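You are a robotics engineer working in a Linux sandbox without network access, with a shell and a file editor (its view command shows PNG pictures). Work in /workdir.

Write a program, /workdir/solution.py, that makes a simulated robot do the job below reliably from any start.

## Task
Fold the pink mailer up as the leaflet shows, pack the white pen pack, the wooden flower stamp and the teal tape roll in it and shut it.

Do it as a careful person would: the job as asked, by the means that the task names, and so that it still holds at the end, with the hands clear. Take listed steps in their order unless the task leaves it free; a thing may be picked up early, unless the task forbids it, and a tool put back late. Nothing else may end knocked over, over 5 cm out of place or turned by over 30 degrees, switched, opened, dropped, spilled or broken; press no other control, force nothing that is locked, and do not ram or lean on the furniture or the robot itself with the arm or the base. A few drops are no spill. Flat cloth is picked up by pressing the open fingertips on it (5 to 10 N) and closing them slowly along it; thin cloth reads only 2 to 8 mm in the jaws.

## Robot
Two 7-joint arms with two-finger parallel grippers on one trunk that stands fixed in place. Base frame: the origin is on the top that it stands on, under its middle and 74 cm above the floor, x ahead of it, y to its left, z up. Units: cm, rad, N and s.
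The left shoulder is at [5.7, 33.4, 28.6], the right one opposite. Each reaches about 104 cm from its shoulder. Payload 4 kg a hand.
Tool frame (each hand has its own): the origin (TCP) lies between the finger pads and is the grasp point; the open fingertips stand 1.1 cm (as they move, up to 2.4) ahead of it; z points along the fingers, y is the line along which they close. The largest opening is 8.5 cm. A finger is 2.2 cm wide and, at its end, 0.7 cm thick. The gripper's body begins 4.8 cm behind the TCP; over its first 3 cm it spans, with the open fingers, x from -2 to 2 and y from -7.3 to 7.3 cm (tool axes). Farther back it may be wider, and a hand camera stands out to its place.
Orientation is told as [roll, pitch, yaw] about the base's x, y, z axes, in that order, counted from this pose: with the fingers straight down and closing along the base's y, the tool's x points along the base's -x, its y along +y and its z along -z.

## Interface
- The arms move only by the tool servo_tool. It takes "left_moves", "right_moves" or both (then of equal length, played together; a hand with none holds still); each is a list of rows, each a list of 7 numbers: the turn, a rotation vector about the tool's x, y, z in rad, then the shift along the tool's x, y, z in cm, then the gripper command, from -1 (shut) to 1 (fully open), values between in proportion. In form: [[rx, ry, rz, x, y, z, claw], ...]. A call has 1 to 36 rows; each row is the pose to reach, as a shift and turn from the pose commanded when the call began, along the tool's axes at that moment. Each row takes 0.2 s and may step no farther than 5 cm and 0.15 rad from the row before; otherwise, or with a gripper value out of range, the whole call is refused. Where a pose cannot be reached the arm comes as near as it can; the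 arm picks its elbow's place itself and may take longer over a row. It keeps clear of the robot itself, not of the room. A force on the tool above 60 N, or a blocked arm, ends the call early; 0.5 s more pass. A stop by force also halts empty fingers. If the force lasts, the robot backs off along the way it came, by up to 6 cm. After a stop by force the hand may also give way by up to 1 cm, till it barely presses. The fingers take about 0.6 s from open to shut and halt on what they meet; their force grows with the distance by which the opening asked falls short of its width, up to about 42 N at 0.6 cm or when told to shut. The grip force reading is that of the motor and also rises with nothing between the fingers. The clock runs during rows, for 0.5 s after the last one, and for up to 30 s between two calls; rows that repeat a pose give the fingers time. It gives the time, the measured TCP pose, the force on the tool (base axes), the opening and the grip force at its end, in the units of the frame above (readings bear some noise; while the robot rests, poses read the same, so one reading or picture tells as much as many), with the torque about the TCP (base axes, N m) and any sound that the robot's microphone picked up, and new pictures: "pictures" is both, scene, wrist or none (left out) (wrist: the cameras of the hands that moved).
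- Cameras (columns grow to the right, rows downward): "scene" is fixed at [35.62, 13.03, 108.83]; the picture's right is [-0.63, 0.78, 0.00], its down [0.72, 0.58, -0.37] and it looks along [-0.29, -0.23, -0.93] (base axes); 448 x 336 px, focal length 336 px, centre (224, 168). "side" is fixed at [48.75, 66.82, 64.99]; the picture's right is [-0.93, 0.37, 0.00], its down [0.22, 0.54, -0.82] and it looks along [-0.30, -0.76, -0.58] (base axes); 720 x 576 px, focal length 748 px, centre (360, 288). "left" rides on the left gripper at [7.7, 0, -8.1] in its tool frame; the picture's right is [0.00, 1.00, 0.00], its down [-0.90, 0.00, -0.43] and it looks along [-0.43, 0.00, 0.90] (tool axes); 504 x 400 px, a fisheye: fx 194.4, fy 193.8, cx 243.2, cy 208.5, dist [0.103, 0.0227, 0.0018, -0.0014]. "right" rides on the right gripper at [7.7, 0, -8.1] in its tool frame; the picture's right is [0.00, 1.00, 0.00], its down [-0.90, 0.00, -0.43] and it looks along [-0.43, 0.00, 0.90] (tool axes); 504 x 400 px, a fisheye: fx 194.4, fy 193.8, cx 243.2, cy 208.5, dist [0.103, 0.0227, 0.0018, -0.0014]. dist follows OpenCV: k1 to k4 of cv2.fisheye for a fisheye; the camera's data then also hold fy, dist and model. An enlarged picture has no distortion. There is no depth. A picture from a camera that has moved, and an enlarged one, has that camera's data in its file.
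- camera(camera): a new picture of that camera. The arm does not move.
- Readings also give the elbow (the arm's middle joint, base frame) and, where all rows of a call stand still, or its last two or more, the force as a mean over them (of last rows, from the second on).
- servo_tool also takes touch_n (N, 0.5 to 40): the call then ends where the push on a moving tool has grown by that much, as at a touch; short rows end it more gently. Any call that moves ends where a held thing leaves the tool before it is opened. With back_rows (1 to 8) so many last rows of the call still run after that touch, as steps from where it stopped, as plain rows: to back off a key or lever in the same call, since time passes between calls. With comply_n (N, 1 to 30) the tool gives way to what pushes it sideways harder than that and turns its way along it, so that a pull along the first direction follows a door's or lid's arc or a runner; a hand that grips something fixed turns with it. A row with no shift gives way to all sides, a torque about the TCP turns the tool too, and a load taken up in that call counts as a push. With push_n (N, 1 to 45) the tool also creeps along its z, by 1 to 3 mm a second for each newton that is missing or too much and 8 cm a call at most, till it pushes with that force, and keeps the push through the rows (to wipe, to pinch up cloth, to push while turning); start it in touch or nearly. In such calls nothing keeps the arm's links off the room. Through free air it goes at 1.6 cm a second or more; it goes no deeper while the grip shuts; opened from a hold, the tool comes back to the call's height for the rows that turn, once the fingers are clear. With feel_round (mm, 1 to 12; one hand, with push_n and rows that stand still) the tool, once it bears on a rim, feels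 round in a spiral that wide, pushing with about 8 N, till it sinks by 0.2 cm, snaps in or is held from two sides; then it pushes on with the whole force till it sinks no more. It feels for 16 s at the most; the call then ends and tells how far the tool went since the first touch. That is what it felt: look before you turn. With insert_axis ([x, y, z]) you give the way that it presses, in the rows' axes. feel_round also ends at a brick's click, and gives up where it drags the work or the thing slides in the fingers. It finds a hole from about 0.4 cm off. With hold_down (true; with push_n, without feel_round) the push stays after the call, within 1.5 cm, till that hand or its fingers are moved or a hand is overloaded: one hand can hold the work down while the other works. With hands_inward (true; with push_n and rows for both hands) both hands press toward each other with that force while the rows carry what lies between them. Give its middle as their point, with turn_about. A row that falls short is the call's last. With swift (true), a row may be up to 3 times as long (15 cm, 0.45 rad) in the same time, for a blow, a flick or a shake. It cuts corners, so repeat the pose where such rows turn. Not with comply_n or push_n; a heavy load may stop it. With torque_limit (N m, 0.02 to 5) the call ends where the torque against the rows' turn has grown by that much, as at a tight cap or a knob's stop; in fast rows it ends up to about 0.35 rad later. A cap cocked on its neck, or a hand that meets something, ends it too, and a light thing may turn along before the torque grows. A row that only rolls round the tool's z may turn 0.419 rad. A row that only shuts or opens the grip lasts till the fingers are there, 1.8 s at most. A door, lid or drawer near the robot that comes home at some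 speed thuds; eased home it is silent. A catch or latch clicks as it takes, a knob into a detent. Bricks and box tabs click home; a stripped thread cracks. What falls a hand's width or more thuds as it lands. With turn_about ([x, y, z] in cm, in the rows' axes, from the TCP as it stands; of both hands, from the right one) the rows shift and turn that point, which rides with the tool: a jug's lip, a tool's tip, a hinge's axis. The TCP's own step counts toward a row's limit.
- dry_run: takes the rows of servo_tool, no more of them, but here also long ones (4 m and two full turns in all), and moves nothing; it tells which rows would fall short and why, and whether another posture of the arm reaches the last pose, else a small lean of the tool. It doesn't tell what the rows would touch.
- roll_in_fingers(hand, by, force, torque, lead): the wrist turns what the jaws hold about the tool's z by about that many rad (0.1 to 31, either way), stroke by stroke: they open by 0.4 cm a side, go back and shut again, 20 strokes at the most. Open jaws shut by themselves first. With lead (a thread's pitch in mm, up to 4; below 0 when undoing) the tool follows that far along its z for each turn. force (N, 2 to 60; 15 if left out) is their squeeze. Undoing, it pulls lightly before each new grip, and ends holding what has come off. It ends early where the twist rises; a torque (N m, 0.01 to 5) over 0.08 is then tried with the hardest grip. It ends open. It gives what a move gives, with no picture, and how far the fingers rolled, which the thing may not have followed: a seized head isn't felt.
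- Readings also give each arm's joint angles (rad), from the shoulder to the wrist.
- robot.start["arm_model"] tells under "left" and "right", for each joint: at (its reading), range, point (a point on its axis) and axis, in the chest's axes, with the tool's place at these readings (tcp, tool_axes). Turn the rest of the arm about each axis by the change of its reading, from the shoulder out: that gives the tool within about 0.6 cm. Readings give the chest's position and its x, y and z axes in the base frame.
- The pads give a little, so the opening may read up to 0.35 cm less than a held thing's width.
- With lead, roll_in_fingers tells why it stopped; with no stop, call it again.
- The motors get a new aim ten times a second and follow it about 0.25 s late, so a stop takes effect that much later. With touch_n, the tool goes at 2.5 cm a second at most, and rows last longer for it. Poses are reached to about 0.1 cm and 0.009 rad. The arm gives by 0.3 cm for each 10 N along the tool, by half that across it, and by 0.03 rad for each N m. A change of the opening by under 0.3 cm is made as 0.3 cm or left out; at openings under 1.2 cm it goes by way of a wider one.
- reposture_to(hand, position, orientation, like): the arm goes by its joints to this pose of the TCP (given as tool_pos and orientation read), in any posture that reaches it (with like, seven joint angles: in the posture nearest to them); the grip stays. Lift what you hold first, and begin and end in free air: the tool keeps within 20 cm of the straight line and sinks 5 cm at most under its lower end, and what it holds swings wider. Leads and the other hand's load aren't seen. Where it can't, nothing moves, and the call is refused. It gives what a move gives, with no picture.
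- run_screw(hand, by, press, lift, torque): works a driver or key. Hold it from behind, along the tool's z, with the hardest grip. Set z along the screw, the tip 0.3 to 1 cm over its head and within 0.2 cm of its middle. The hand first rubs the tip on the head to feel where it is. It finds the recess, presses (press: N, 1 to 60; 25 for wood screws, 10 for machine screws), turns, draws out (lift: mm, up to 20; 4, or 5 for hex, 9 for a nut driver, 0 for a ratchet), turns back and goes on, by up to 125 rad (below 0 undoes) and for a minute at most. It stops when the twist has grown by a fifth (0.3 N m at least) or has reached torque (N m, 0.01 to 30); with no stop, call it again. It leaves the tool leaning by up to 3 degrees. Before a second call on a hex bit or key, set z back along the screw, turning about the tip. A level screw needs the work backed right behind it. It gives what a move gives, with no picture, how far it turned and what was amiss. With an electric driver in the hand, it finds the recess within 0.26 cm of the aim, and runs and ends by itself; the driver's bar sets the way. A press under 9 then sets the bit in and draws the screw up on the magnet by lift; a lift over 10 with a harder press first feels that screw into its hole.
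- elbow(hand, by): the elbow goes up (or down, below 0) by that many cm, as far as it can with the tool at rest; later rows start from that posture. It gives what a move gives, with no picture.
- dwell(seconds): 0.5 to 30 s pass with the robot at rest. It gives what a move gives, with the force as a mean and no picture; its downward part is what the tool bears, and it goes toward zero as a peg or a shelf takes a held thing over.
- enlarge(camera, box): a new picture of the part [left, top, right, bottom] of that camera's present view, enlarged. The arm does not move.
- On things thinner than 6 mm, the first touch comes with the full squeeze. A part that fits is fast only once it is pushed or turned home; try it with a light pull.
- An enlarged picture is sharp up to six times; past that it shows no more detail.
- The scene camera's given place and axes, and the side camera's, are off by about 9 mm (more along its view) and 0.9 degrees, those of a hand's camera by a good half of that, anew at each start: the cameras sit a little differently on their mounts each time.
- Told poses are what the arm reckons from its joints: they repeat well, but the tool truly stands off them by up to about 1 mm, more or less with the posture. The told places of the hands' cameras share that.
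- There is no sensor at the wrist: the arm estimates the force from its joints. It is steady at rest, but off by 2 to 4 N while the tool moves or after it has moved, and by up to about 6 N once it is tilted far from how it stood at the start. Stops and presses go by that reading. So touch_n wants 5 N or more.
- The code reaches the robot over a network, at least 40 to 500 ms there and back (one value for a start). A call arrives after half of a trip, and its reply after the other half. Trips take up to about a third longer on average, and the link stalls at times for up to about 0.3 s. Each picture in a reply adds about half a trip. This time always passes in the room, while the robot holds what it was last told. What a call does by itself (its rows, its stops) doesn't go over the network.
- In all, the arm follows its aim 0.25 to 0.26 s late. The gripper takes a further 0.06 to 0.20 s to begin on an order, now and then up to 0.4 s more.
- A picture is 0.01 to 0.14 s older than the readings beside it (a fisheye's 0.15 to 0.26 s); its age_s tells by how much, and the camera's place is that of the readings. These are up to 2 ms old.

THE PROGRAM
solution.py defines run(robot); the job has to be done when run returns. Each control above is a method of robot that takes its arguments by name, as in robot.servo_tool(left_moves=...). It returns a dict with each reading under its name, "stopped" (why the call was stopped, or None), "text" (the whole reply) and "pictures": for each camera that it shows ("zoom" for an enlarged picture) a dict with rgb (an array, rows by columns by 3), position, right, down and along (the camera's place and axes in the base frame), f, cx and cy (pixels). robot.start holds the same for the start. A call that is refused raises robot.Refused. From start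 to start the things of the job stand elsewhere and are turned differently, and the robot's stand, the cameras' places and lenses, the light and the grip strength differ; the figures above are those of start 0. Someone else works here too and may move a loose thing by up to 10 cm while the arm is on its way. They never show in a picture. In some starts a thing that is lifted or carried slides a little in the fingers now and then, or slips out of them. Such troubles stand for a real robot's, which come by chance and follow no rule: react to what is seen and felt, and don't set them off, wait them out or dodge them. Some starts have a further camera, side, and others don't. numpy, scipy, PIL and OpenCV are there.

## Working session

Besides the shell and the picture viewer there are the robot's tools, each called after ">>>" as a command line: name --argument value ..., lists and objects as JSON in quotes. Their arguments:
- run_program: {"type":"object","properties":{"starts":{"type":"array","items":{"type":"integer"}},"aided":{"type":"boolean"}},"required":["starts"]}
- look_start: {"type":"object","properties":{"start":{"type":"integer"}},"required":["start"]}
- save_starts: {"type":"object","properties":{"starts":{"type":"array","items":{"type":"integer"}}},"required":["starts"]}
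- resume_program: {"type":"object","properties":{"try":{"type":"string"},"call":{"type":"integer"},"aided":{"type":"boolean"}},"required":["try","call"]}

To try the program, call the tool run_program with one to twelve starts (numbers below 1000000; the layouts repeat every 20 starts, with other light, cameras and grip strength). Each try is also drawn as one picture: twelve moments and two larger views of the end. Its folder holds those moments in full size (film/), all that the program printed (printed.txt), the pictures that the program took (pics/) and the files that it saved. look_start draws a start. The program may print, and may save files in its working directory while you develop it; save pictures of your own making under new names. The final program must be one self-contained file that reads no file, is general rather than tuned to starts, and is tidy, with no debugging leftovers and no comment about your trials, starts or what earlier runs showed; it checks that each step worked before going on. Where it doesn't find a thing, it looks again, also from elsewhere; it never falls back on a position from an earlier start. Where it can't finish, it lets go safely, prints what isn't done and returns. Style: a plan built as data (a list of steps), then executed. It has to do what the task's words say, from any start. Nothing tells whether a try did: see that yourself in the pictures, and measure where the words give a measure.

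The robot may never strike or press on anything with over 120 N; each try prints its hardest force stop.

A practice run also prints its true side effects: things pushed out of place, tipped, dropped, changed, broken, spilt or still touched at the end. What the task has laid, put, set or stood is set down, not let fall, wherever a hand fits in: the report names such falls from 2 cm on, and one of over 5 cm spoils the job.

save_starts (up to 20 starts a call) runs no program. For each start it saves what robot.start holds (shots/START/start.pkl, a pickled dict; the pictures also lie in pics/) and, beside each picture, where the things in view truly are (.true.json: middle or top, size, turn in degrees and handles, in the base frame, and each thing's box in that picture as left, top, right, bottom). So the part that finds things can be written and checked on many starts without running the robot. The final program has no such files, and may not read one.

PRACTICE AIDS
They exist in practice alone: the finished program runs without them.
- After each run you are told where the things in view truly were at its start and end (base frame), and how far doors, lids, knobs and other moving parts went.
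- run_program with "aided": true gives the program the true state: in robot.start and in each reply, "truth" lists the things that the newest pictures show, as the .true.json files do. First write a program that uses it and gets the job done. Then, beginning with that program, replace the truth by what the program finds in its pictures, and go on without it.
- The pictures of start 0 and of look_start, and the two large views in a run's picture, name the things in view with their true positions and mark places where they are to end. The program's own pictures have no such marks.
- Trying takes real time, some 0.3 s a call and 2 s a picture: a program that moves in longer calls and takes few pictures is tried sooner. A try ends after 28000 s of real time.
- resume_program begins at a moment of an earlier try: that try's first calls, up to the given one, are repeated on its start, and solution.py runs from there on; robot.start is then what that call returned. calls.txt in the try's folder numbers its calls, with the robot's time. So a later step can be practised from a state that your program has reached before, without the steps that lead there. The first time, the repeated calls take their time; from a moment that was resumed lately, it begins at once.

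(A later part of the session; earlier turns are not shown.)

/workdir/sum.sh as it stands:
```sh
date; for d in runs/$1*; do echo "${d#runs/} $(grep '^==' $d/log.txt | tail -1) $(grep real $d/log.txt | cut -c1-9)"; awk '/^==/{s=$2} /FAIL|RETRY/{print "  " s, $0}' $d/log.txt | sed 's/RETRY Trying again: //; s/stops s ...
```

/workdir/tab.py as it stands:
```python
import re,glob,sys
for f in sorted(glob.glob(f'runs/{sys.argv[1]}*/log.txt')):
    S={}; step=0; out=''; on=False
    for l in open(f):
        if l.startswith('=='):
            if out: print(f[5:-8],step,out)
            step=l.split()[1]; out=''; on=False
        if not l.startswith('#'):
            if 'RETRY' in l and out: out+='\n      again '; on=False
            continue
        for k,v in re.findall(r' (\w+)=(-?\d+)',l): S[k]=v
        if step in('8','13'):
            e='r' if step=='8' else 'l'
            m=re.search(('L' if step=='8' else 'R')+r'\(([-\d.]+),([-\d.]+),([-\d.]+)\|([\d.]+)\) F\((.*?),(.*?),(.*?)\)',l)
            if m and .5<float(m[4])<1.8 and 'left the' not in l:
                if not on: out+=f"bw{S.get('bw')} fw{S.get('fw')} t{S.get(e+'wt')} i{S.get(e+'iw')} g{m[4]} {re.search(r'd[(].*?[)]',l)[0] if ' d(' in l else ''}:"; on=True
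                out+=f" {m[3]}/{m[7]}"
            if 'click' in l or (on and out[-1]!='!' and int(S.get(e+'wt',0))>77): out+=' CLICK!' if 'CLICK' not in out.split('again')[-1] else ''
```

```bash
cd /workdir && sh sum.sh 074; python3 tab.py 074 | cut -c10-
```

```text
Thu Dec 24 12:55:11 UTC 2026
074_start410 == END 470 real 1418
074_start420 == END 472 real 1456
074_start422 == END 473 real 1626
074_start423 == END 473 real 1430
074_start428 == END 474 real 1642
074_start432 == END 462 real 1533
074_start435 == END 471 real 1437
074_start438 == END 473 real 1435
074_start441 == END 472 real 1649
074_start444 == END 468 real 1569
074_start445 == END 488 real 1581
  8 the finger is not under the wall | right joints allow a turn about the tool's z of: [5.585, -3.316]
074_start446 == END 469 real 1416
410 8 bw83 fw90 t70 i110 g0.9 d(-0.0,-0.1,0|1): 2.6/-2 CLICK! 1.4/5 1.2/12
410 13 bw89 fw90 t69 i109 g1.1 d(-0.0,-0.1,-0|1): 2.7/-4 CLICK! 1.3/4 1.2/16
420 8 bw83 fw90 t69 i109 g1.1 d(0.1,0.0,1|1): 2.6/-4 1.6/6 1.6/6 1.6/14 1.6/-0 1.5/17 CLICK! 1.3/13
420 13 bw89 fw90 t69 i108 g1.1 d(-0.0,-0.0,-0|1): 2.7/-3 CLICK! 1.4/5 1.2/19
422 8 bw83 fw90 t69 i109 g1.1 d(0.1,0.3,1|1): 2.7/-4 1.6/6 1.5/6 1.5/14 1.6/0 1.5/20 1.4/26 CLICK! 1.5/1 1.3/13
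422 13 bw89 fw90 t69 i109 g1.1 d(0.0,0.1,-0|0): 2.7/-2 1.5/10 1.5/12 1.5/23 1.5/2 1.3/23 CLICK! 1.2/18
423 8 bw84 fw90 t69 i109 g1.1 d(0.1,0.1,1|1): 2.7/-2 1.5/7 1.5/6 1.5/13 1.5/1 1.4/18 CLICK! 1.4/25 1.2/12
423 13 bw89 fw90 t69 i110 g1.0 d(-0.0,-0.1,-0|1): 2.7/-4 CLICK! 1.4/7 1.2/17
428 8 bw84 fw90 t69 i109 g1.1 d(0.1,0.3,1|1): 2.6/-4 1.6/5 1.5/6 1.5/12 1.5/-0 1.5/19 CLICK! 1.4/26 1.3/11
428 13 bw89 fw90 t69 i110 g1.1 d(0.0,-0.1,-1|1): 2.7/-0 CLICK! 1.4/6 1.2/19
432 8 bw84 fw90 t70 i110 g0.9 d(0.0,-0.1,-0|1): 2.5/-6 1.9/14 CLICK! 1.2/14
432 13 bw89 fw90 t69 i110 g1.1 d(-0.1,0.3,-1|1): 2.6/-3 1.5/7 CLICK! 1.2/16
435 8 bw84 fw90 t69 i109 g1.1 d(0.1,-0.1,1|1): 2.6/-2 1.6/8 1.5/7 1.5/14 1.5/1 1.4/20 CLICK! 1.3/15
435 13 bw89 fw90 t70 i106 g1.3 d(-0.1,0.1,-1|1): 2.7/-1 1.6/9 1.6/9 1.5/20 1.5/0 1.3/22 CLICK! 1.2/17
438 8 bw85 fw90 t71 i110 g1.0 d(0.0,0.1,1|1): 2.7/-3 CLICK! 1.3/3 1.2/12
438 13 bw89 fw90 t71 i110 g1.0 d(-0.1,0.2,-2|1): 2.6/-5 1.7/15 CLICK! 1.2/18
441 8 bw84 fw90 t71 i109 g1.0 d(-0.0,0.1,1|1): 2.6/-3 1.7/9 CLICK! 1.2/14
441 13 bw89 fw90 t69 i109 g1.1 d(-0.1,0.1,-2|0): 2.7/0 1.6/10 1.6/10 1.6/21 1.6/1 1.2/20 CLICK! 1.2/17
444 8 bw85 fw90 t69 i109 g1.0 d(-0.0,-0.1,0|1): 2.6/-3 1.5/7 1.5/6 1.5/14 1.5/-1 1.3/17 CLICK! 1.3/13
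444 13  CLICK!bw89 fw90 t80 i99 g1.0 d(0.0,-0.1,0|1): 2.7/-0 1.4/6 1.2/17
445 8 bw82 fw91 t70 i110 g0.9 d(-0.0,0.1,0|1): 2.5/-4 1.6/6 CLICK! 1.6/6 1.6/14 1.6/1 1.5/20 1.2/12
445 13 bw89 fw90 t71 i109 g0.9 d(0.1,0.0,-1|0): 2.7/-3 CLICK! 1.4/4 1.2/16
446 8 bw85 fw90 t70 i110 g1.0 d(-0.0,0.3,1|0): 2.7/-1 CLICK! 1.4/6 1.2/13
446 13 bw89 fw90 t71 i109 g0.9 d(0.1,0.0,-0|0): 2.7/-1 CLICK! 1.4/8 1.2/19
```

```bash
cd /workdir && cat final.sh && sh final.sh && wc solution.py && awk 'length>120' solution.py | wc -l && cp solution.py v/final2.py && ls runs | tail -5
```

```text
cat src/a_core.py src/c_shapes.py src/e_eyes.py src/m_job.py src/n_run.py.final > solution.py; sed -i "/^ *Dev\./d" solution.py; python3 -m pyflakes solution.py 2>/dev/null; python3 -c "import solution"; wc -l solution.py
1326 solution.py
 1326  8365 66515 solution.py
0
074_start438
074_start441
074_start444
074_start445
074_start446
```

```bash
cd /workdir && sed -n 1,420p solution.py
```

```text
"""Fold the pink mailer, pack the pen pack, the stamp and the tape roll in it, and shut it.

Lengths are in cm and angles in degrees. The mailer's own frame has its origin on the table under
the middle of its floor, u along the floor's long side, v toward the lid and z up.
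"""
import re
from collections import Counter, namedtuple
from contextlib import suppress
from itertools import product

import cv2
import numpy as np
from scipy import linalg, ndimage
from scipy.spatial.transform import Rotation

# ---------------------------------------------------------------- geometry

X, Y, Z = np.eye(3)
HANDS = ("left", "right")
DOWN = np.diag([-1.0, 1.0, -1.0])  # the tool's axes at zero roll, pitch and yaw
FULL = 8.5  # the largest opening
UPPER_ARM, FOREARM, WRIST = 42.1, 31.4, 31.0
MIRROR = {"left": -1, "right": 1}
SWIVEL = {"left": (-35, 55), "right": (0, 55)}  # how far each elbow may swing outward
HOME = {"left": (32, 12, 22), "right": (44, -32, 20)}
BRISK = {"step": 8.0, "twist": 20.0, "swift": True}
Pose = namedtuple("Pose", "p R gap")


class Failed(Exception):
    """A step could not be done."""


def require(condition, otherwise):
    if not condition:
        raise Failed(otherwise)


def vec(*a):
    return np.array(a, float)


def unit(v):
    return np.asarray(v, float) / np.linalg.norm(v)


def sin(a):
    return np.sin(np.radians(a))


def cos(a):
    return np.cos(np.radians(a))


def wrap(a):
    return (a + 180) % 360 - 180


def azimuth(v):
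    return np.degrees(np.arctan2(v[1], v[0]))


def turn(rotvec):
    """The rotation matrix of a rotation vector in degrees."""
    return cv2.Rodrigues(np.radians(np.asarray(rotvec, float)))[0]


def tool(camera, lean_u=0.0, lean_v=0.0):
    """Tool axes with the camera toward that azimuth and the hand leaning toward +u and +v."""
    return turn(vec(-lean_v, lean_u, 0)) @ turn(Z * (camera + 180)) @ DOWN


def tool_angles(R):
    """The inverse of tool()."""
    up = -R[:, 2]
    lean = up[:2] * np.degrees(np.arccos(np.clip(up[2], -1, 1))) / max(np.hypot(*up[:2]), 1e-9)
    return vec(azimuth(turn(vec(lean[1], -lean[0], 0)) @ R[:, 0]), *lean)


def reach(gap):
    """How far the fingertips stand ahead of the TCP at this opening."""
    return float(np.interp(gap, [0, 2, 4, 6, 7.5, FULL], [2.4, 2.38, 2.2, 1.85, 1.45, 1.1]))


# ---------------------------------------------------------------- arms


class Arms:
    """Moves the hands through poses given in the base frame."""

    def __init__(self, robot):
        self.robot = robot
        self.last = robot.start
        self.heard = ""
        self.aim = {hand: self.measured(hand) for hand in HANDS}
        chest = vec(*self.last["chest position"])
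        self.shoulder = {"left": chest + vec(5.7, 33.4, 0), "right": chest + vec(5.7, -33.4, 0)}

    def call(self, name, **arguments):
        try:
            reply = getattr(self.robot, name)(**arguments)
        except self.robot.Refused as why:
            raise Failed(f"{name} was refused: {why}") from why
        if "left_tool_pos" in reply:
            self.last = reply
        self.heard += " ".join(re.findall(r"heard: .*", reply["text"]))
        return reply

    def measured(self, hand):
        R = Rotation.from_euler("xyz", self.last[hand + "_orientation"]).as_matrix() @ DOWN
        gap = float(np.clip(self.last[hand + "_gripper_width"], 0, FULL))
        return Pose(vec(*self.last[hand + "_tool_pos"]), R, gap)

    def force(self, hand):
        return vec(*self.last[hand + "_wrist_force"])

    def move(self, paths, step=4.0, twist=8.0, laden=False, **options):
        """Run each hand through its list of poses, in rows of at most that shift and turn.

        Returns whether a touch that was asked for ended the move. Any other stop is a failure, except that
        card may slide off the fingers of a hand that is not laden.
        """
        rows = {hand: [] for hand in paths}
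        now = dict(self.aim)
        for k in range(max(map(len, paths.values()))):
            goal = {hand: path[min(k, len(path) - 1)] for hand, path in paths.items()}
            spin = {h: Rotation.from_matrix(now[h].R.T @ goal[h].R).as_rotvec(degrees=True) for h in goal}
            need = max(max(np.linalg.norm(goal[h].p - now[h].p) / step, np.linalg.norm(spin[h]) / twist) for h in goal)
            for t in np.linspace(0, 1, max(int(np.ceil(need - 1e-6)), 1) + 1)[1:]:
                for h, g in goal.items():
                    rows[h].append(Pose(now[h].p + t * (g.p - now[h].p), now[h].R @ turn(t * spin[h]), g.gap))
            now.update(goal)
        first, total = 0, max(map(len, rows.values()))
        while first < total:
            part = {hand: rows[hand][first:first + 36] for hand in rows}
            moves = {hand + "_moves": [self.row(self.aim[hand], pose) for pose in part[hand]] for hand in part}
            reply = self.call("servo_tool", **moves, **options)
            why = reply["stopped"] or ("out of reach" if "out of reach" in reply["text"] else None)
            for hand, poses in part.items():
                self.aim[hand] = poses[-1]
                if why or "push_n" in options:
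                    self.aim[hand] = self.measured(hand)._replace(gap=poses[-1].gap)
            if why and not laden and "left the tool" in reply["text"]:
                done = first + int(re.search(r"row (\d+)", reply["text"]).group(1)) - 1
                return self.move({hand: rows[hand][done:] for hand in rows}, step, twist, **options)
            if why and "touch_n" in options and "left the tool" not in reply["text"]:
                return True
            if why:
                raise Failed(why)
            first += 36
        return False

    @staticmethod
    def row(start, pose):
        spin = Rotation.from_matrix(start.R.T @ pose.R).as_rotvec()
        return [*map(float, spin), *map(float, start.R.T @ (pose.p - start.p)), 2 * pose.gap / FULL - 1]

    def swivel(self, hand):
        """How far the elbow is swung outward from its highest place."""
        pose = self.aim[hand]
        n = unit(pose.p - WRIST * pose.R[:, 2] - self.shoulder[hand])
        up, elbow = unit(Z - n[2] * n), vec(*self.last[hand + "_elbow"]) - self.shoulder[hand]
        return MIRROR[hand] * azimuth((elbow @ up, elbow @ np.cross(n, up)))

    def posture(self, hand, pose, swivel):
        """The joint angles that reach the pose with the elbow swung outward by that much."""
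        line = pose.p - WRIST * pose.R[:, 2] - self.shoulder[hand]
        d, n = np.linalg.norm(line), unit(line)
        up = turn(n * MIRROR[hand] * swivel) @ unit(Z - n[2] * n)
        along = np.clip((UPPER_ARM ** 2 + d ** 2 - FOREARM ** 2) / (2 * UPPER_ARM * d), -1, 1)
        upper = along * n + np.sqrt(1 - along ** 2) * up
        R, joints = np.eye(3), []
        for link in (upper, unit(line - UPPER_ARM * upper), pose.R[:, 2]):
            local = R.T @ link
            spin, bend = azimuth(local), np.degrees(np.arccos(np.clip(local[2], -1, 1)))
            joints += [-MIRROR[hand] * spin, bend]
            R = R @ turn(Z * spin) @ turn(Y * bend)
        return vec(-joints[0], *joints[1:], -MIRROR[hand] * azimuth(-R.T @ pose.R[:, 0]))

    def travel(self, hand, goal, height=0.0, laden=False):
        """Take a hand through free air: up to that height, across, and down to the goal.

        An empty hand makes a turn that would swing the elbow too far by the joints, at its home.
        """
        start, end = (q._replace(p=vec(*q.p[:2], max(q.p[2], height))) for q in (self.aim[hand], goal))
        low, high = SWIVEL[hand]
        roll = self.posture(hand, end, 0)[6] - self.posture(hand, start, 0)[6]
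        if not laden and abs(roll) > (120 if low < self.swivel(hand) + 0.42 * roll < high else 35):
            self.go_home(hand, goal.R, height)
            start = self.aim[hand]._replace(p=vec(*HOME[hand][:2], max(HOME[hand][2], height)))
        self.move({hand: [start, end, goal]}, **({"laden": True} if laden else BRISK))

    def strain(self, hand, *poses):
        """A measure of how awkward it is for an arm to go from its home through these poses."""
        poses = (poses[0]._replace(p=vec(*HOME[hand])), *poses)
        joints = np.array([self.posture(hand, pose, np.mean(SWIVEL[hand])) for pose in poses])
        spans = vec(*[np.linalg.norm(q.p - WRIST * q.R[:, 2] - self.shoulder[hand]) for q in poses[1:]])
        rolls = np.abs(np.diff(joints[:, 6]))
        excess = np.r_[(np.abs(joints[:, 5:]) - (105, 145)).ravel(), 5 * (np.abs(spans - 46) - 18), rolls - 100]
        return 10 * np.maximum(excess, 0).sum() + rolls.sum() + spans.sum()

    def go_home(self, hand, R=None, height=0.0):
        """Take a hand out of the way, leaning less as it goes, and give it these tool axes there."""
        now = self.aim[hand]
        camera, *lean = tool_angles(now.R)
        home = Pose(vec(*HOME[hand][:2], max(HOME[hand][2], height)), tool(camera, *np.clip(lean, -20, 20)), now.gap)
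        self.move({hand: [now._replace(p=vec(*now.p[:2], max(now.p[2], height))), home]}, **BRISK)
        if R is not None:
            self.reposture(hand, home._replace(R=R))

    def reposture(self, hand, pose):
        """Take a hand to a pose by the joints. A hand that leans outward keeps its elbow high, clear of the room."""
        leans_out = MIRROR[hand] * pose.R[1, 2] > 0.45
        joints = self.posture(hand, pose, 5 if leans_out else np.mean(SWIVEL[hand]))
        reply = self.call("reposture_to", hand=hand, position=pose.p.tolist(), like=np.radians(joints).tolist(),
                          orientation=Rotation.from_matrix(pose.R @ DOWN).as_euler("xyz").tolist())
        self.aim[hand] = self.measured(hand)._replace(gap=pose.gap) if reply["stopped"] else pose
        require(not reply["stopped"], reply["stopped"])

    def wait(self, seconds):
        self.call("dwell", seconds=seconds)


# ---------------------------------------------------------------- shapes

CARD = 0.3  # the card's thickness
SHUT = vec(9.5, 5.4, 7.7)  # an upper corner of the shut box
Fold = namedtuple("Fold", "parent hinge outward plate")


class Plate:
    """A flat piece, with points along its outline, the outward direction at each, and points on its face."""

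    def __init__(self, outline, thickness=CARD, spacing=0.7):
        self.thickness = thickness
        self.corners = np.c_[np.array(outline, float), np.zeros(len(outline))]
        sides = np.roll(self.corners, -1, 0) - self.corners
        up = unit(np.cross(self.corners, sides).sum(0))
        edge, outward = [], []
        for corner, side in zip(self.corners, sides):
            n = max(1, round(np.linalg.norm(side) / spacing))
            edge += [corner + side * (k + 0.5) / n for k in range(n)]
            outward += [unit(np.cross(side, up))] * n
        self.edge, self.outward = np.array(edge), np.array(outward)
        self.face, self.around = ((self.edge + by * self.outward)[1::3] for by in (-0.6, 1.0))


def blank():
    """The mailer's panels as they lie flat. Those that it has twice are named with the sign of their end."""
    def across(*half):
        return Plate([*half, *[(-u, v) for u, v in half[::-1]]])

    folds = {
        "floor": Fold(None, 0 * X, X, across((9.33, -5.15), (9.33, 5.15))),
        "front": Fold("floor", -5.15 * Y, -Y, across((9.15, -5.15), (9.15, -12.45), (1.1, -12.45), (0.55, -11.45))),
        "back": Fold("floor", 5.15 * Y, Y, across((9.15, 5.15), (9.15, 12.48))),
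        "lid": Fold("back", 12.48 * Y, Y, across((8.25, 12.48), (8.25, 22.5))),
        "flap": Fold("lid", 22.5 * Y, Y, across((7.85, 22.5), (7.85, 27.2), (7.2, 28.6), (5.8, 29.22))),
    }
    for s in (1, -1):
        def end(*outline):
            return Plate([(s * u, v) for u, v in outline])

        def along(*half):
            return end(*half, *[(u, -v) for u, v in half[::-1]])

        inner = ((17.31, 4.9), (24.43, 4.65), (24.43, 1), (24.67, 0.9))
        ear = ((9.0, 5.45), (13.75, 5.45), (13.75, 10.6), (11.5, 12.13), (9.0, 12.18))
        wing = ((0, 0.25), (1.5, 0.45), (3, 1.1), (4.6, 2.3), (5.7, 3.6), (6.42, 4.7), (6.42, 7.2), (0, 9.3))
        folds["outer", s] = Fold("floor", 9.33 * s * X, s * X, along((9.33, 5.32), (16.63, 5.32)))
        folds["top", s] = Fold(("outer", s), 16.63 * s * X, s * X, along((16.63, 4.9), (17.31, 4.9)))
        folds["inner", s] = Fold(("top", s), 17.31 * s * X, s * X, along(*inner))
        folds["front ear", s] = Fold("front", 9.0 * s * X, s * X, end(*[(u, -v) for u, v in ear]))
        folds["back ear", s] = Fold("back", 9.0 * s * X, s * X, end(*ear))
        folds["wing", s] = Fold("lid", 8.17 * s * X, s * X, end(*[(8.17 + w, 12.48 + r) for w, r in wing]))
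    return folds


FOLDS = blank()


class Mailer:
    """The mailer in a state: x, y and yaw of its floor, and the angle of each fold that is not flat."""

    @staticmethod
    def parts(state):
        frames = {None: (turn(Z * state["yaw"]), vec(state["x"], state["y"], CARD / 2))}
        for name, fold in FOLDS.items():
            (R, t), bend = frames[fold.parent], turn(state.get(name, 0) * vec(fold.outward[1], -fold.outward[0], 0))
            frames[name] = R @ bend, t + R @ (fold.hinge - bend @ fold.hinge)
        return [(fold.plate, *frames[name]) for name, fold in FOLDS.items()]

    @staticmethod
    def colour(r, g, b):
        return np.clip(5 * (r + b - 2 * g) / (r + 80), -0.3, 1.1)


class Thing:
    """A thing to pack, in a state: x, y and z of the middle of its underside, its yaw and its pitch.

    One whose sides are much darker than its top is known by its top alone.
    """

    def __init__(self, name, size, colour, is_round=False, by_top=False):
        self.name, self.size, self.colour = name, vec(*size), colour
        corners = [(cos(a), sin(a)) for a in range(0, 360, 15)] if is_round else [(1, -1), (1, 1), (-1, 1), (-1, -1)]
        self.plate = Plate(corners * self.size[:2] / 2, 0 if by_top else size[2], 0.5)
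        self.turns = [0] if is_round else np.arange(0, 180, 60 / size[0])

    def parts(self, state):
        R = turn(Z * state["yaw"]) @ turn(Y * state.get("pitch", 0))
        return [(self.plate, R, foot_of(state) + R[:, 2] * (self.size[2] - self.plate.thickness / 2))]


def foot_of(state):
    return vec(state["x"], state["y"], state["z"])


def woody(r, g, b):
    red, yellow = np.log((r + 15) / (g + 15)), np.log((g + 15) / (b + 15))
    return 2 * np.min([3.3 * red, 6.6 * yellow - 0.3, (r - b) / 22 - 0.2], 0).clip(0, 1.25) ** 3


def teal(r, g, b):
    return np.clip(4 * (g - r) / (g + 40) - 0.15, 0, 1.2)


def white(r, g, b):
    return 3 * np.log(np.maximum(b, 70) / 130) + teal(r, g, b)


STAMP = Thing("wooden flower stamp", (5.0, 3.8, 1.8), woody)
TAPE = Thing("teal tape roll", (4.4, 4.4, 1.6), teal, is_round=True)
PEN = Thing("white pen pack", (14.8, 4.4, 1.7), white, by_top=True)
PEN_OVER_BOX = Thing(PEN.name, PEN.size, lambda *rgb: -Mailer.colour(*rgb))


def rim(parts, eye):
    """The outline points in sight from the eye: their part, their place in it, and their outward direction there."""
    owner = np.concatenate([np.full(len(part[0].edge), k) for k, part in enumerate(parts)])
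    local = []
    for plate, R, t in parts:
        seen_from = (eye - t) @ R
        side = np.full(len(plate.edge), np.sign(seen_from[2]))
        if plate.thickness > CARD:
            side[((seen_from - plate.edge) * plate.outward).sum(1) > 0] *= -1
        local.append(plate.edge + np.outer(side, Z * plate.thickness / 2))
    local, outward = np.concatenate(local), np.concatenate([part[0].outward for part in parts])
    points, free = placed(parts, owner, local), np.ones(len(owner), bool)
    for k, (plate, R, t) in enumerate(parts):
        a, b = (eye - t) @ R, (points - t) @ R
        hit = (a + (b - a) * (a[2] / (a[2] - b[:, 2] + 1e-9))[:, None])[:, :2]
        inside = ((hit > plate.corners.min(0)[:2] + 0.1) & (hit < plate.corners.max(0)[:2] - 0.1)).all(1)
        free &= ~(inside & (a[2] * b[:, 2] < 0) & (owner != k))
    return owner[free], local[free], outward[free]


def placed(parts, owner, local):
    """Points of parts in the base frame."""
    R, t = (np.array([part[k] for part in parts]) for k in (1, 2))
    return np.einsum("nij,nj->ni", R[owner], local) + t[owner]


def outline(shape, state):
    """All outline points of a shape in the base frame."""
    return np.concatenate([plate.edge @ R.T + t for plate, R, t in shape.parts(state)])


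# ---------------------------------------------------------------- eyes

CAMERAS = ("scene", "side", *HANDS)
Fit = namedtuple("Fit", "state doubt support errors trust")
Shade = namedtuple("Shade", "colour")
LIGHT, DARK = Shade(lambda r, g, b: 2.5 * np.log(g + 20)), Shade(lambda r, g, b: -2.5 * np.log(g + 20))


def sample(image, pixels):
    """The image's values at these places, and zero outside it."""
    return cv2.remap(image, (pixels - 0.5).astype(np.float32), None, cv2.INTER_LINEAR)


class View:
    """One picture. Its camera's error is a shift and a turn in the axes of the camera's mount."""

    def __init__(self, camera, picture, mount=np.eye(3)):
        self.index, self.picture, self.mount = CAMERAS.index(camera), picture, mount
        self.maps = {}
        self.correct(np.zeros((len(CAMERAS), 6)))

    def correct(self, errors):
        error = errors[self.index]
        self.eye = vec(*self.picture["position"]) + self.mount @ error[:3]
        self.axes = turn(self.mount @ error[3:]) @ np.array([self.picture[k] for k in ("right", "down", "along")]).T
        return self

    def project(self, points):
        c, d = self.picture, (points - self.eye) @ self.axes
        if c.get("model") == "fisheye":
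            r = np.hypot(d[..., 0], d[..., 1]) + 1e-9
            angle = np.arctan2(r, np.maximum(d[..., 2], 0))
            scale = angle * np.polyval([*c["dist"][::-1], 1], angle ** 2) / r * np.where(angle < 1.08, 1, 9)
        else:
            scale = 1 / np.maximum(d[..., 2], 1)
        return d[..., :2] * scale[..., None] * (c["f"], c.get("fy", c["f"])) + (c["cx"], c["cy"])

    def map(self, shape):
        """How much each pixel looks like the shape's colour, and how that changes to the right and down."""
        if shape not in self.maps:
            rgb = cv2.GaussianBlur(np.asarray(self.picture["rgb"], np.float32), (0, 0), 0.7)
            like = shape.colour(*cv2.split(rgb))
            slope = [ndimage.gaussian_filter(like, 1.0, order) for order in ((0, 1), (1, 0))]
            self.maps[shape] = like, np.dstack(slope)
        return self.maps[shape]

    def silhouette(self, points):
        """The pixels that the hull of these points covers."""
        mask = np.zeros(self.picture["rgb"].shape[:2], np.uint8)
        return cv2.fillConvexPoly(mask, cv2.convexHull(self.project(points).astype(np.int32)), 1) > 0

    def overhang(self, shape, inner, outer):
```

```bash
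cd /workdir && sed -n 420,860p solution.py
```

```text
    def overhang(self, shape, inner, outer):
        """The area of the shape's colour between the hulls of these two sets of points."""
        between = (self.map(shape)[0] > 0.7) & self.silhouette(outer) & ~self.silhouette(inner)
        return between.sum() * (np.linalg.norm(inner.mean(0) - self.eye) / self.picture["f"]) ** 2

    def match(self, shape, parts, span):
        """Pair outline points with the places, within that span, where the shape's colour ends.

        Gives for each pair the part, the point in it, the pixel, the outward direction and the size of a pixel.
        """
        owner, local, outward = rim(parts, self.eye)
        points = placed(parts, owner, local)
        pixel = self.project(points)
        ahead, out = (self.project(placed(parts, owner, local + 0.05 * direction)) - pixel
                      for direction in (np.cross(Z, outward), outward))
        normal = ahead[:, ::-1] * (1, -1) / (np.linalg.norm(ahead, axis=1, keepdims=True) + 1e-9)
        normal *= np.sign((normal * out).sum(1))[:, None]
        size = np.linalg.norm(points - self.eye, axis=1) / self.picture["f"]
        line, stride = np.arange(-20, 21), np.maximum(span / size, 2.5) / 20
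        slope = sample(self.map(shape)[1], pixel[:, None] + (stride[:, None] * line)[..., None] * normal[:, None])
        drop = -np.einsum("nkc,nc->nk", slope, normal)
        askew = np.abs(np.einsum("nkc,nc->nk", slope, normal[:, ::-1] * (1, -1)))
        before, here, after = drop[:, :-2], drop[:, 1:-1], drop[:, 2:]
        worth = (here > before) * (here >= after) * (here > 0.1) * (here > 2.2 * askew[:, 1:-1]) * np.minimum(here, 0.3)
        best = np.arange(len(owner)), (worth * (1 - (line[1:-1] / 26) ** 2)).argmax(1)
        found = worth[best] > 0
        offset = line[1:-1][best[1]] + (after - before)[best] / np.maximum(4 * here - 2 * (before + after), 1e-9)[best]
        target = pixel + (stride * offset)[:, None] * normal
        return owner[found], local[found], target[found], normal[found], size[found]


def support(views, shape, state, span=0.2):
    """The number of outline points that the views bear out. An edge that two parts claim counts for the first alone."""
    parts, total = shape.parts(state), 0
    for view in views:
        owner, _, pixel, normal, size = view.match(shape, parts, span)
        shared = (np.linalg.norm(pixel[:, None] - pixel, axis=2) * size < 0.45) & (normal @ normal.T > 0.8)
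        total += int((~(shared & (owner[:, None] < owner)).any(0)).sum())
    return total


def relief(view, state, name):
    """The number of points on a panel's free edges where the brightness changes: they show it against other card."""
    fold, matches = FOLDS[name], [view.match(shade, Mailer.parts(state), 0.35) for shade in (LIGHT, DARK)]
    points = {tuple(point) for owner, local, *_ in matches for point in local[owner == list(FOLDS).index(name)]}
    return sum((point - fold.hinge) @ fold.outward > CARD for point in points)


def certainty(views, thing, state):
    """Roughly the number of views that bear out a thing's whole outline."""
    return sum((support([view], thing, state) / len(thing.plate.edge)) ** 2 for view in views)


class Eyes:
    """Takes pictures, fits shapes to them, and learns how far each camera is off its told place."""

    def __init__(self, arms):
        self.arms = arms
        pictures = arms.robot.start["pictures"]
        self.fixed = {name: View(name, pictures[name]) for name in CAMERAS[:2] if name in pictures}
        self.errors = np.zeros((len(CAMERAS), 6))
        self.trust = np.diag(np.repeat([1.0, 0.7, 1.0, 0.7, 0.4, 0.4, 0.4, 0.4], 3) ** -2)

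    def look(self, point, radius, hands=HANDS):
        """Views of what lies within that radius of a point, from the fixed cameras and those of these hands."""
        views = []
        for name, view in self.fixed.items():
            full = vec(*view.picture["rgb"].shape[1::-1])
            part = np.clip(2 * radius * view.picture["f"] / np.linalg.norm(point - view.eye) / full[1], 1 / 6, 1)
            corner = np.clip(view.correct(self.errors).project(point) - part * full / 2, 0, (1 - part) * full)
            reply = self.arms.call("enlarge", camera=name, box=[int(k) for k in (*corner, *(corner + part * full))])
            views.append(View(name, reply["pictures"]["zoom"]).correct(self.errors))
        return [*views, *map(self.glance, hands)]

    def glance(self, hand):
        picture = self.arms.call("camera", camera=hand)["pictures"][hand]
        return View(hand, picture, self.arms.measured(hand).R).correct(self.errors)

    @staticmethod
    def search(views, shape, state, radius, turns, cell=0.5, count=1):
        """So many states, shifted within that radius and turned by these angles, that best cover the shape's colour.

        A shape of one piece has to stand out from what lies round it on every side.
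        """
        parts = shape.parts({**state, "x": 0, "y": 0})
        points = np.concatenate([plate.face @ R.T + t for plate, R, t in parts])
        around = np.concatenate([plate.around @ R.T + t for plate, R, t in parts])
        n, margin = int(radius / cell), int(np.hypot(*around.T[:2]).max() / cell) + 1
        steps = np.arange(-n - margin, n + margin + 1) * cell
        grid = np.stack(np.meshgrid(state["x"] + steps, state["y"] + steps, 0, indexing="ij"), -1)[:, :, 0]
        levels = np.round(points[:, 2] / 1.5)
        planes = {level: grid + Z * points[levels == level, 2].mean() for level in set(levels)}
        layers = {level: np.array([sample(view.map(shape)[0], view.project(plane)) for view in views])
                  for level, plane in planes.items()}

        def colour(point, level):
            i, j = np.round(point[:2] / cell).astype(int) + margin
            return layers[level][:, i:i + 2 * n + 1, j:j + 2 * n + 1]

        scores = np.zeros((len(turns), 2 * n + 1, 2 * n + 1))
        for k, angle in enumerate(turns):
            pairs = zip(points @ turn(-Z * angle), around @ turn(-Z * angle), levels)
            if len(parts) > 1:
                scores[k] = sum(colour(point, level) for point, _, level in pairs).sum(0)
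            else:
                contrast = sum(np.tanh(2.5 * (colour(point, level) - colour(beside, level)))
                               for point, beside, level in pairs)
                scores[k] = (contrast ** 3).sum(0)
        top = scores.max(0)
        peaks = sorted(zip(*np.nonzero(top == ndimage.maximum_filter(top, 9))), key=lambda ij: -top[ij])[:count]
        return [{**state, "x": state["x"] + (i - n) * cell, "y": state["y"] + (j - n) * cell,
                 "yaw": state["yaw"] + turns[scores[:, i, j].argmax()]} for i, j in peaks]

    def spot(self, views, thing, state, radius):
        """The state of a thing that lies within that radius of where this state has it."""
        def best_of(guesses):
            fits = [self.fit(views, thing, guess, {"x": 2, "y": 2, "z": 0.15, "yaw": 10}, 0.9) for guess in guesses]
            return max(fits, key=lambda fit: certainty(views, thing, fit.state))

        rough = best_of([state, *self.search(views, thing, state, radius, thing.turns, count=4)]).state
        return best_of({**rough, "yaw": rough["yaw"] + angle} for angle in (0, 45, 90, 135)).state

    def shift(self, view, thing, state, direction):
        """How far along that direction a thing is from where this state has it."""
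        guesses = [{**state, **dict(zip("xyz", foot_of(state) + by * direction))} for by in (0, 1.5, -1.5, 3, -3)]
        fits = [self.fit([view], thing, guess, {"x": 1, "y": 1, "z": 0.3, "pitch": 3}, 0.9) for guess in guesses]
        shifts = vec(*[(foot_of(fit.state) - foot_of(state)) @ direction for fit in fits])
        worth = vec(*[fit.support for fit in fits]) - np.abs(shifts)
        require(worth.max() > len(thing.plate.edge) / 4, f"the {thing.name} is not to be seen in the fingers")
        return shifts[worth.argmax()]

    @staticmethod
    def sweep(views, shape, state, name):
        """The state with that fold at the angle that the views bear out best. In doubt it stays as it is."""
        def worth(angle):
            return support(views, shape, {**state, name: angle}, 0.35) - min(abs(angle - state[name]) / 2, 14)

        return {**state, name: max([state[name], *np.arange(-15, 111, 2.5)], key=worth)}

    def fit(self, views, shape, state, doubt, span=1.5, learn=False):
        """Refine the entries of the state that are in doubt by that much, and with learn the cameras' errors too."""
        n = len(doubt)
        prior, trust = vec(*[state.get(k, 0) for k in doubt]), np.diag(vec(*doubt.values()) ** -2)
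        if learn:
            prior, trust = np.r_[prior, self.errors.ravel()], linalg.block_diag(trust, self.trust)

        def arrange(x):
            for view in views:
                view.correct(x[n:].reshape(-1, 6) if learn else self.errors)
            return shape.parts({**state, **dict(zip(doubt, x))})

        def misses(x, matches):
            parts = arrange(x)
            return np.concatenate([((view.project(placed(parts, owner, local)) - target) * normal).sum(1) * size
                                   for view, (owner, local, target, normal, size) in zip(views, matches)])

        x = prior
        for span in np.geomspace(span, 0.25, 6):
            parts = arrange(x)
            matches = [view.match(shape, parts, span) for view in views]
            noise = np.hypot(0.05, 0.5 * np.concatenate([match[-1] for match in matches]))
            miss = misses(x, matches)
            J = np.array([misses(x + 1e-4 * e, matches) - miss for e in np.eye(len(x))]).T / 1e-4
            J[np.abs(J).max(1, initial=0) > 50] = 0
            step = 0 * x
            for _ in range(5):
                weight = 1 / (4 * noise ** 2 * (1 + ((miss + J @ step) / np.hypot(noise, span / 3)) ** 2) ** 2)
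                known = J.T @ (weight[:, None] * J) + trust
                step = np.linalg.solve(known, trust @ (prior - x) - J.T @ (weight * miss))
            x = x + step
        arrange(x)
        state, spread = {**state, **dict(zip(doubt, x))}, np.linalg.inv(known)
        cameras = (x[n:].reshape(-1, 6), np.linalg.inv(spread[n:, n:])) if learn else (self.errors, self.trust)
        return Fit(state, dict(zip(doubt, np.sqrt(np.diag(spread)))), support(views, shape, state), *cameras)


# ---------------------------------------------------------------- the job

TRIES = 4
OTHER = {"left": "right", "right": "left"}
WORKER = {1: "left", -1: "right"}  # the hand that works at each end of the mailer
NAIL = vec(-1.1, 0, 0)  # the edge of the shut fingertips that faces away from the camera
SQUEEZE = 0.8  # by how much a grip's opening falls short of the thing's width

# Balls (x, y, z, radius) that cover a hand, in its tool frame.
BULK = ((0, 3.6, 1.7, 1.8), (0, -3.6, 1.7, 1.8), (0, 6, -6, 2.5), (0, -6, -6, 2.5), (8.2, 0, -10, 4), (3, 0, -18, 8))

# Where the hands look for the mailer, where the left one looks for the things, and where it waits for the right one.
LOOKOUT = {"right": Pose(vec(32, -26, 20), tool(150), FULL), "left": Pose(vec(32, 8, 20), tool(195), FULL)}
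ROUND = [Pose(vec(*point), tool(camera), FULL)
         for *point, camera in ((42, 18, 22, -25), (30, 14, 16, -10), (50, 8, 18, -60), (42, -8, 24, 0))]
PARK = Pose(vec(46, 38, 26), tool(0), FULL)

# The x, y and yaw that the mailer is slid to for each part of the work, so that both arms reach what they need.
BENCH = {"crease": (31, -19, 75), "back": (24, -19, 68), "pack": (26, -11, 96),
         1: (27.6, -19.7, 77.5), -1: (26, -8, 104)}

# How a thing is gripped: across that width, so far along it, with these tool axes and from one of these sides.
# Over the box it is seen as the shape held, and it may sit off its place in the fingers by that play.
Grip = namedtuple("Grip", "width along axes flips held play")
GRIPS = {PEN: Grip(4.4, 4.5, tool(0, 13), (0, 180), PEN_OVER_BOX, 2.2),
         STAMP: Grip(5.0, 0, tool(270, 0, -15), (0, 180), STAMP, 1.2),
         TAPE: Grip(4.4, 0, tool(270, 0, -15), range(0, 360, 15), TAPE, 1.2)}

# Where a thing goes on the box's floor, its tilt as it lands, its lean on the way in, and the ways round it may lie.
Berth = namedtuple("Berth", "u v tilt lean ways")
BERTHS = {PEN: Berth(0, -1.5, -13, 9, [0, 180]),
          STAMP: Berth(3.3, 2.8, -14, 0, [0]),
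          TAPE: Berth(-3.5, 2.7, 13, 0, [0])}
Grasp = namedtuple("Grasp", "thing hand flip way")


def polar(hinge, outward, angle, radius, behind=0.0):
    """A point on a panel folded by that angle, that far from its hinge and behind its middle plane."""
    return (hinge + outward * (radius * cos(angle) + behind * sin(angle))
            + Z * (radius * sin(angle) - behind * cos(angle)))


def eased(count):
    """So many shares of a way, close together at its start and end."""
    return sin(np.linspace(0, 90, int(count))) ** 2


def place_of(state):
    return vec(state["x"], state["y"], state["yaw"])


def apart(a, b):
    """Roughly how far a thing's parts move between two places."""
    return np.hypot(np.linalg.norm(vec(*a)[:2] - b[:2]), 0.2 * wrap(a[2] - b[2]))


class Job:
    """The steps of the job, and what is known of the mailer as they go."""

    def __init__(self, robot):
        self.arms = Arms(robot)
        self.eyes = Eyes(self.arms)
        self.state = {"x": 22.0, "y": -5.0, "yaw": 0.0}
        self.locked = set()
        self.pressing = None
        self.pinching = None
        self.carrying = None
        self.unpacked = list(BERTHS)
        self.tried = Counter()

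    # ------------------------------------------------------------ poses and small moves

    @property
    def place(self):
        return place_of(self.state)

    def point(self, point, place=None):
        """A point of the mailer in the base frame."""
        x, y, yaw = self.place if place is None else place
        return vec(x, y, 0) + turn(Z * yaw) @ vec(*point)

    def at(self, point, R, gap=0.0, spot=(0, 0, 0), place=None):
        """The pose that puts a spot of the hand, counted from between its fingertips, on a point of the mailer."""
        place = self.place if place is None else place
        return Pose(self.point(point - R @ (vec(*spot) + Z * reach(gap)), place), turn(Z * place[2]) @ R, gap)

    def local(self, point):
        """A point of the base frame in the mailer's frame."""
        return turn(-Z * self.place[2]) @ (point - self.point(0 * Z))

    def where(self, hand, spot=(0, 0, 0)):
        """Where that spot of a hand is in the mailer's frame."""
        q = self.arms.measured(hand)
        return self.local(q.p + q.R @ (vec(*spot) + Z * reach(q.gap)))

    def swung(self, pose, pivot, rotvec):
        """A pose turned about a point of the mailer."""
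        pivot, M = self.point(pivot), turn(turn(Z * self.place[2]) @ rotvec)
        return Pose(pivot + M @ (pose.p - pivot), M @ pose.R, pose.gap)

    def go(self, hand, *poses, **options):
        return self.arms.move({hand: list(poses)}, **options)

    def rise(self, hand, by, gap=None):
        q = self.arms.aim[hand]
        self.go(hand, Pose(q.p + Z * by, q.R, q.gap if gap is None else gap))

    def withdraw(self, hand, by):
        q = self.arms.aim[hand]
        self.go(hand, q._replace(p=q.p - by * q.R[:, 2]))

    def bearing(self, point, R, gap, above):
        """The pose at which the lowest corner of the spread fingertips is that far above a point."""
        return self.at(vec(*point) + Z * (above + 1.1 * abs(R[2, 0])), R, gap)

    def approach(self, hand, goal, height, **options):
        """Take a hand to a pose near the mailer, and follow the mailer if it has been moved meanwhile."""
        for _ in range(4):
            before = self.place
            self.arms.travel(hand, goal(), height)
            self.observe(**options)
            if apart(before, self.place) < 1.2:
                return
        raise Failed("the mailer does not lie still")

    def press(self, hand, point, R, force, height, gap=FULL, **options):
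        """Hold the mailer down at a point with spread fingertips."""
        if self.pressing == hand:
            return
        self.approach(hand, lambda: self.bearing(point, R, gap, 4), height, **options)
        self.go(hand, *[self.bearing(point, R, gap, z) for z in (2, 0.4, -0.1, -0.4)])
        q = self.arms.aim[hand]
        self.go(hand, *[q] * 4, push_n=force, hold_down=True, insert_axis=(-q.R[2]).tolist())
        self.pressing = hand
        self.observe()

    def release(self):
        """Take the hand that holds the mailer off it."""
        if self.pressing:
            hand, self.pressing = self.pressing, None
            self.rise(hand, 2.5)
            self.arms.aim[hand] = self.arms.measured(hand)._replace(gap=self.arms.aim[hand].gap)
        elif self.pinching:
            hand, self.pinching = self.pinching, None
            self.rise(hand, 0, 3.2)
            self.withdraw(hand, 7)

    def pinch(self, hand, pose):
        """Shut the fingers on a panel."""
        self.go(hand, pose)
        require(0.12 < self.arms.measured(hand).gap < 0.7, "the fingers missed the card")

    def slide(self, goal, *escort):
        """Slide the mailer along the table by its pinched wall. The other hand may come along."""
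        shift, spin = (goal - self.place) * (1, 1, 0), wrap(goal[2] - self.place[2])
        paths = {hand: [] for hand in (self.pinching, *escort)}
        for share, hand in product(eased(6 + apart(goal, self.place)), paths):
            q = self.swung(self.arms.aim[hand], 0 * Z, Z * share * spin)
            paths[hand].append(q._replace(p=q.p + share * shift))
        self.arms.move(paths, laden=True)
        self.state.update(zip(("x", "y", "yaw"), goal))

    def swing_front(self, angle):
        """Turn the pinched front wall about its crease to that angle."""
        q, by = self.arms.aim[self.pinching], angle - self.state["front"]
        self.go(self.pinching, *[self.swung(q, (0, -5.15, 0.1), -X * by * share) for share in eased(abs(by) / 6 + 2)])
        self.state["front"] = angle

    # ------------------------------------------------------------ looking

    def observe(self, expected=(), learn=False, radius=12):
        """Measure the mailer's place, which may be off by that radius, and then the folds that are not locked."""
        state, doubt = {**self.state, **dict(expected)}, {"x": 3, "y": 3, "yaw": 10}
        views = self.eyes.look(self.point((0, 6, 3)), 17 + radius)
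        guesses = [state]
        if not (self.pressing or self.pinching):
            for a in range(-180, 180, 45) if radius > 20 and not self.locked else [0]:
                guesses += self.eyes.search(views, Mailer, state, radius, range(a - 24, a + 25, 4), radius / 24)
        fits = [self.eyes.fit(views, Mailer, guess, doubt, radius / 8, learn) for guess in guesses]
        best = max(fits, key=lambda fit: fit.support)
        loose = [name for name in FOLDS if name in state and name not in self.locked]
        if loose:
            state = best.state
            for name in loose:
                if name in (*dict(expected), "back", "lid"):
                    state = self.eyes.sweep(views, Mailer, state, name)
            best = self.eyes.fit(views, Mailer, state, {**doubt, **dict.fromkeys(loose, 4)}, 0.6)
        require(best.support > 100, "the mailer is not to be seen")
        self.state, self.eyes.errors, self.eyes.trust = best.state, best.errors, best.trust
        return best

    def survey(self):
        """Find the flat mailer, and learn the cameras' errors from views of it with the hands in several poses."""
        for hand, pose in LOOKOUT.items():
            self.arms.reposture(hand, pose)
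        self.observe(learn=True, radius=32)
        self.arms.go_home("right", tool(self.state["yaw"] - 90))
        self.arms.go_home("left", tool(0))
        self.observe(learn=True)

    # ------------------------------------------------------------ front and back wall

    def hold_floor(self):
        """Hold the flat floor down, to that side of the other hand which leaves the right shoulder free."""
        u = 8 if self.state["yaw"] > 90 else -1.5
        self.press("left", (u, 0, CARD), tool(270, 0, 12), 32, 16, learn="front" not in self.state)

    def pry_front(self):
        """Raise the front wall by its free edge: a fingertip presses on the edge and follows its arc."""
        hinge, R, length = vec(3, -5.15, CARD / 2), tool(270), 7.25

        def on(angle, radius, shift=0 * Z):
            return self.at(polar(hinge, -Y, angle, radius, CARD / 2) + shift, R, 0, NAIL)

        self.hold_floor()
        self.arms.travel("right", on(0, length + 0.8, 4 * Z), 14)
        self.go("right", *[on(0, length + r, z * Z) for r, z in ((0.8, 3), (0.8, 0.6), (0.8, -0.05), (0.4, -0.05))])
        free, radius = self.arms.force("right"), length - 0.6
        for _ in range(4):
            self.go("right", on(0, radius, -0.05 * Z), step=0.3)
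            push = (free - self.arms.force("right")) @ turn(Z * self.place[2]) @ Y
            if push > 11:
                break
            radius -= min(0.45, (14 - push) / 18)
        edge = (hinge - self.where("right", NAIL))[1]
        arc = [on(a, edge - 0.3 * sin(a), Y * (edge - radius) * cos(a)) for a in (1, 3, 6, 10, 15, 20, 26, 33, 40, 48)]
        self.go("right", *arc)
        self.go("right", on(35, 10))
        self.observe({"front": 26})
        require(self.state["front"] > 15, "the front wall lies flat")

    def crease_back(self):
        """Break the back wall's crease: with that wall held flat, tilt the floor up by the front wall."""
        R = tool(0, 0, -35)
        grip = polar(vec(3.5, -5.15, CARD / 2), -Y, 55, 4.2)
        self.hold_floor()
        under = [self.at((3.5, v, z), R, 4.5, (0, 2.25, 0))
                 for v, z in ((-15, 2.5), (-13.8, 0.75), (-12.5, 0.75), (-11.5, 0.8))]
        self.arms.travel("right", under[0])
        self.go("right", *under[1:], self.at(grip, R, 4.5), step=1.5)
        self.pinch("right", self.at(grip, R))
        self.release()
        self.pinching, self.state["front"] = "right", 55
        self.slide(BENCH["crease"], "left")
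        way_out = (self.where("left")[0] + 3.5, 3.5, 8), (12, 3.5, 14)
        self.go("left", *[self.at(point, tool(270, 0, 12), FULL) for point in way_out])
        self.arms.go_home("left", tool(165))
        self.arms.travel("left", self.at((10, 8, 14), tool(90), FULL))
        self.press("left", (3, 10, CARD), tool(90), 20, 0)
        flat = self.arms.aim["right"]

        def tilted(angle):
            return self.swung(self.swung(flat, (0, -5.15, CARD / 2), X * 0.8 * angle), (0, 5.15, CARD / 2), -X * angle)

        self.go("right", *[tilted(a) for a in range(5, 81, 5)], laden=True)
        self.arms.wait(2)
        self.release()
        self.go("left", self.at((3, 14, 22), tool(90)), self.at((-2, 28, 22), tool(90)))
        self.go("right", *[tilted(a) for a in (*range(70, 0, -10), 3, 0)], laden=True)
        self.slide(BENCH["back"])
        self.swing_front(32)
        self.observe({"back": 35})
        self.release()
        require(self.state["back"] > 25, "the back wall lies flat")
```

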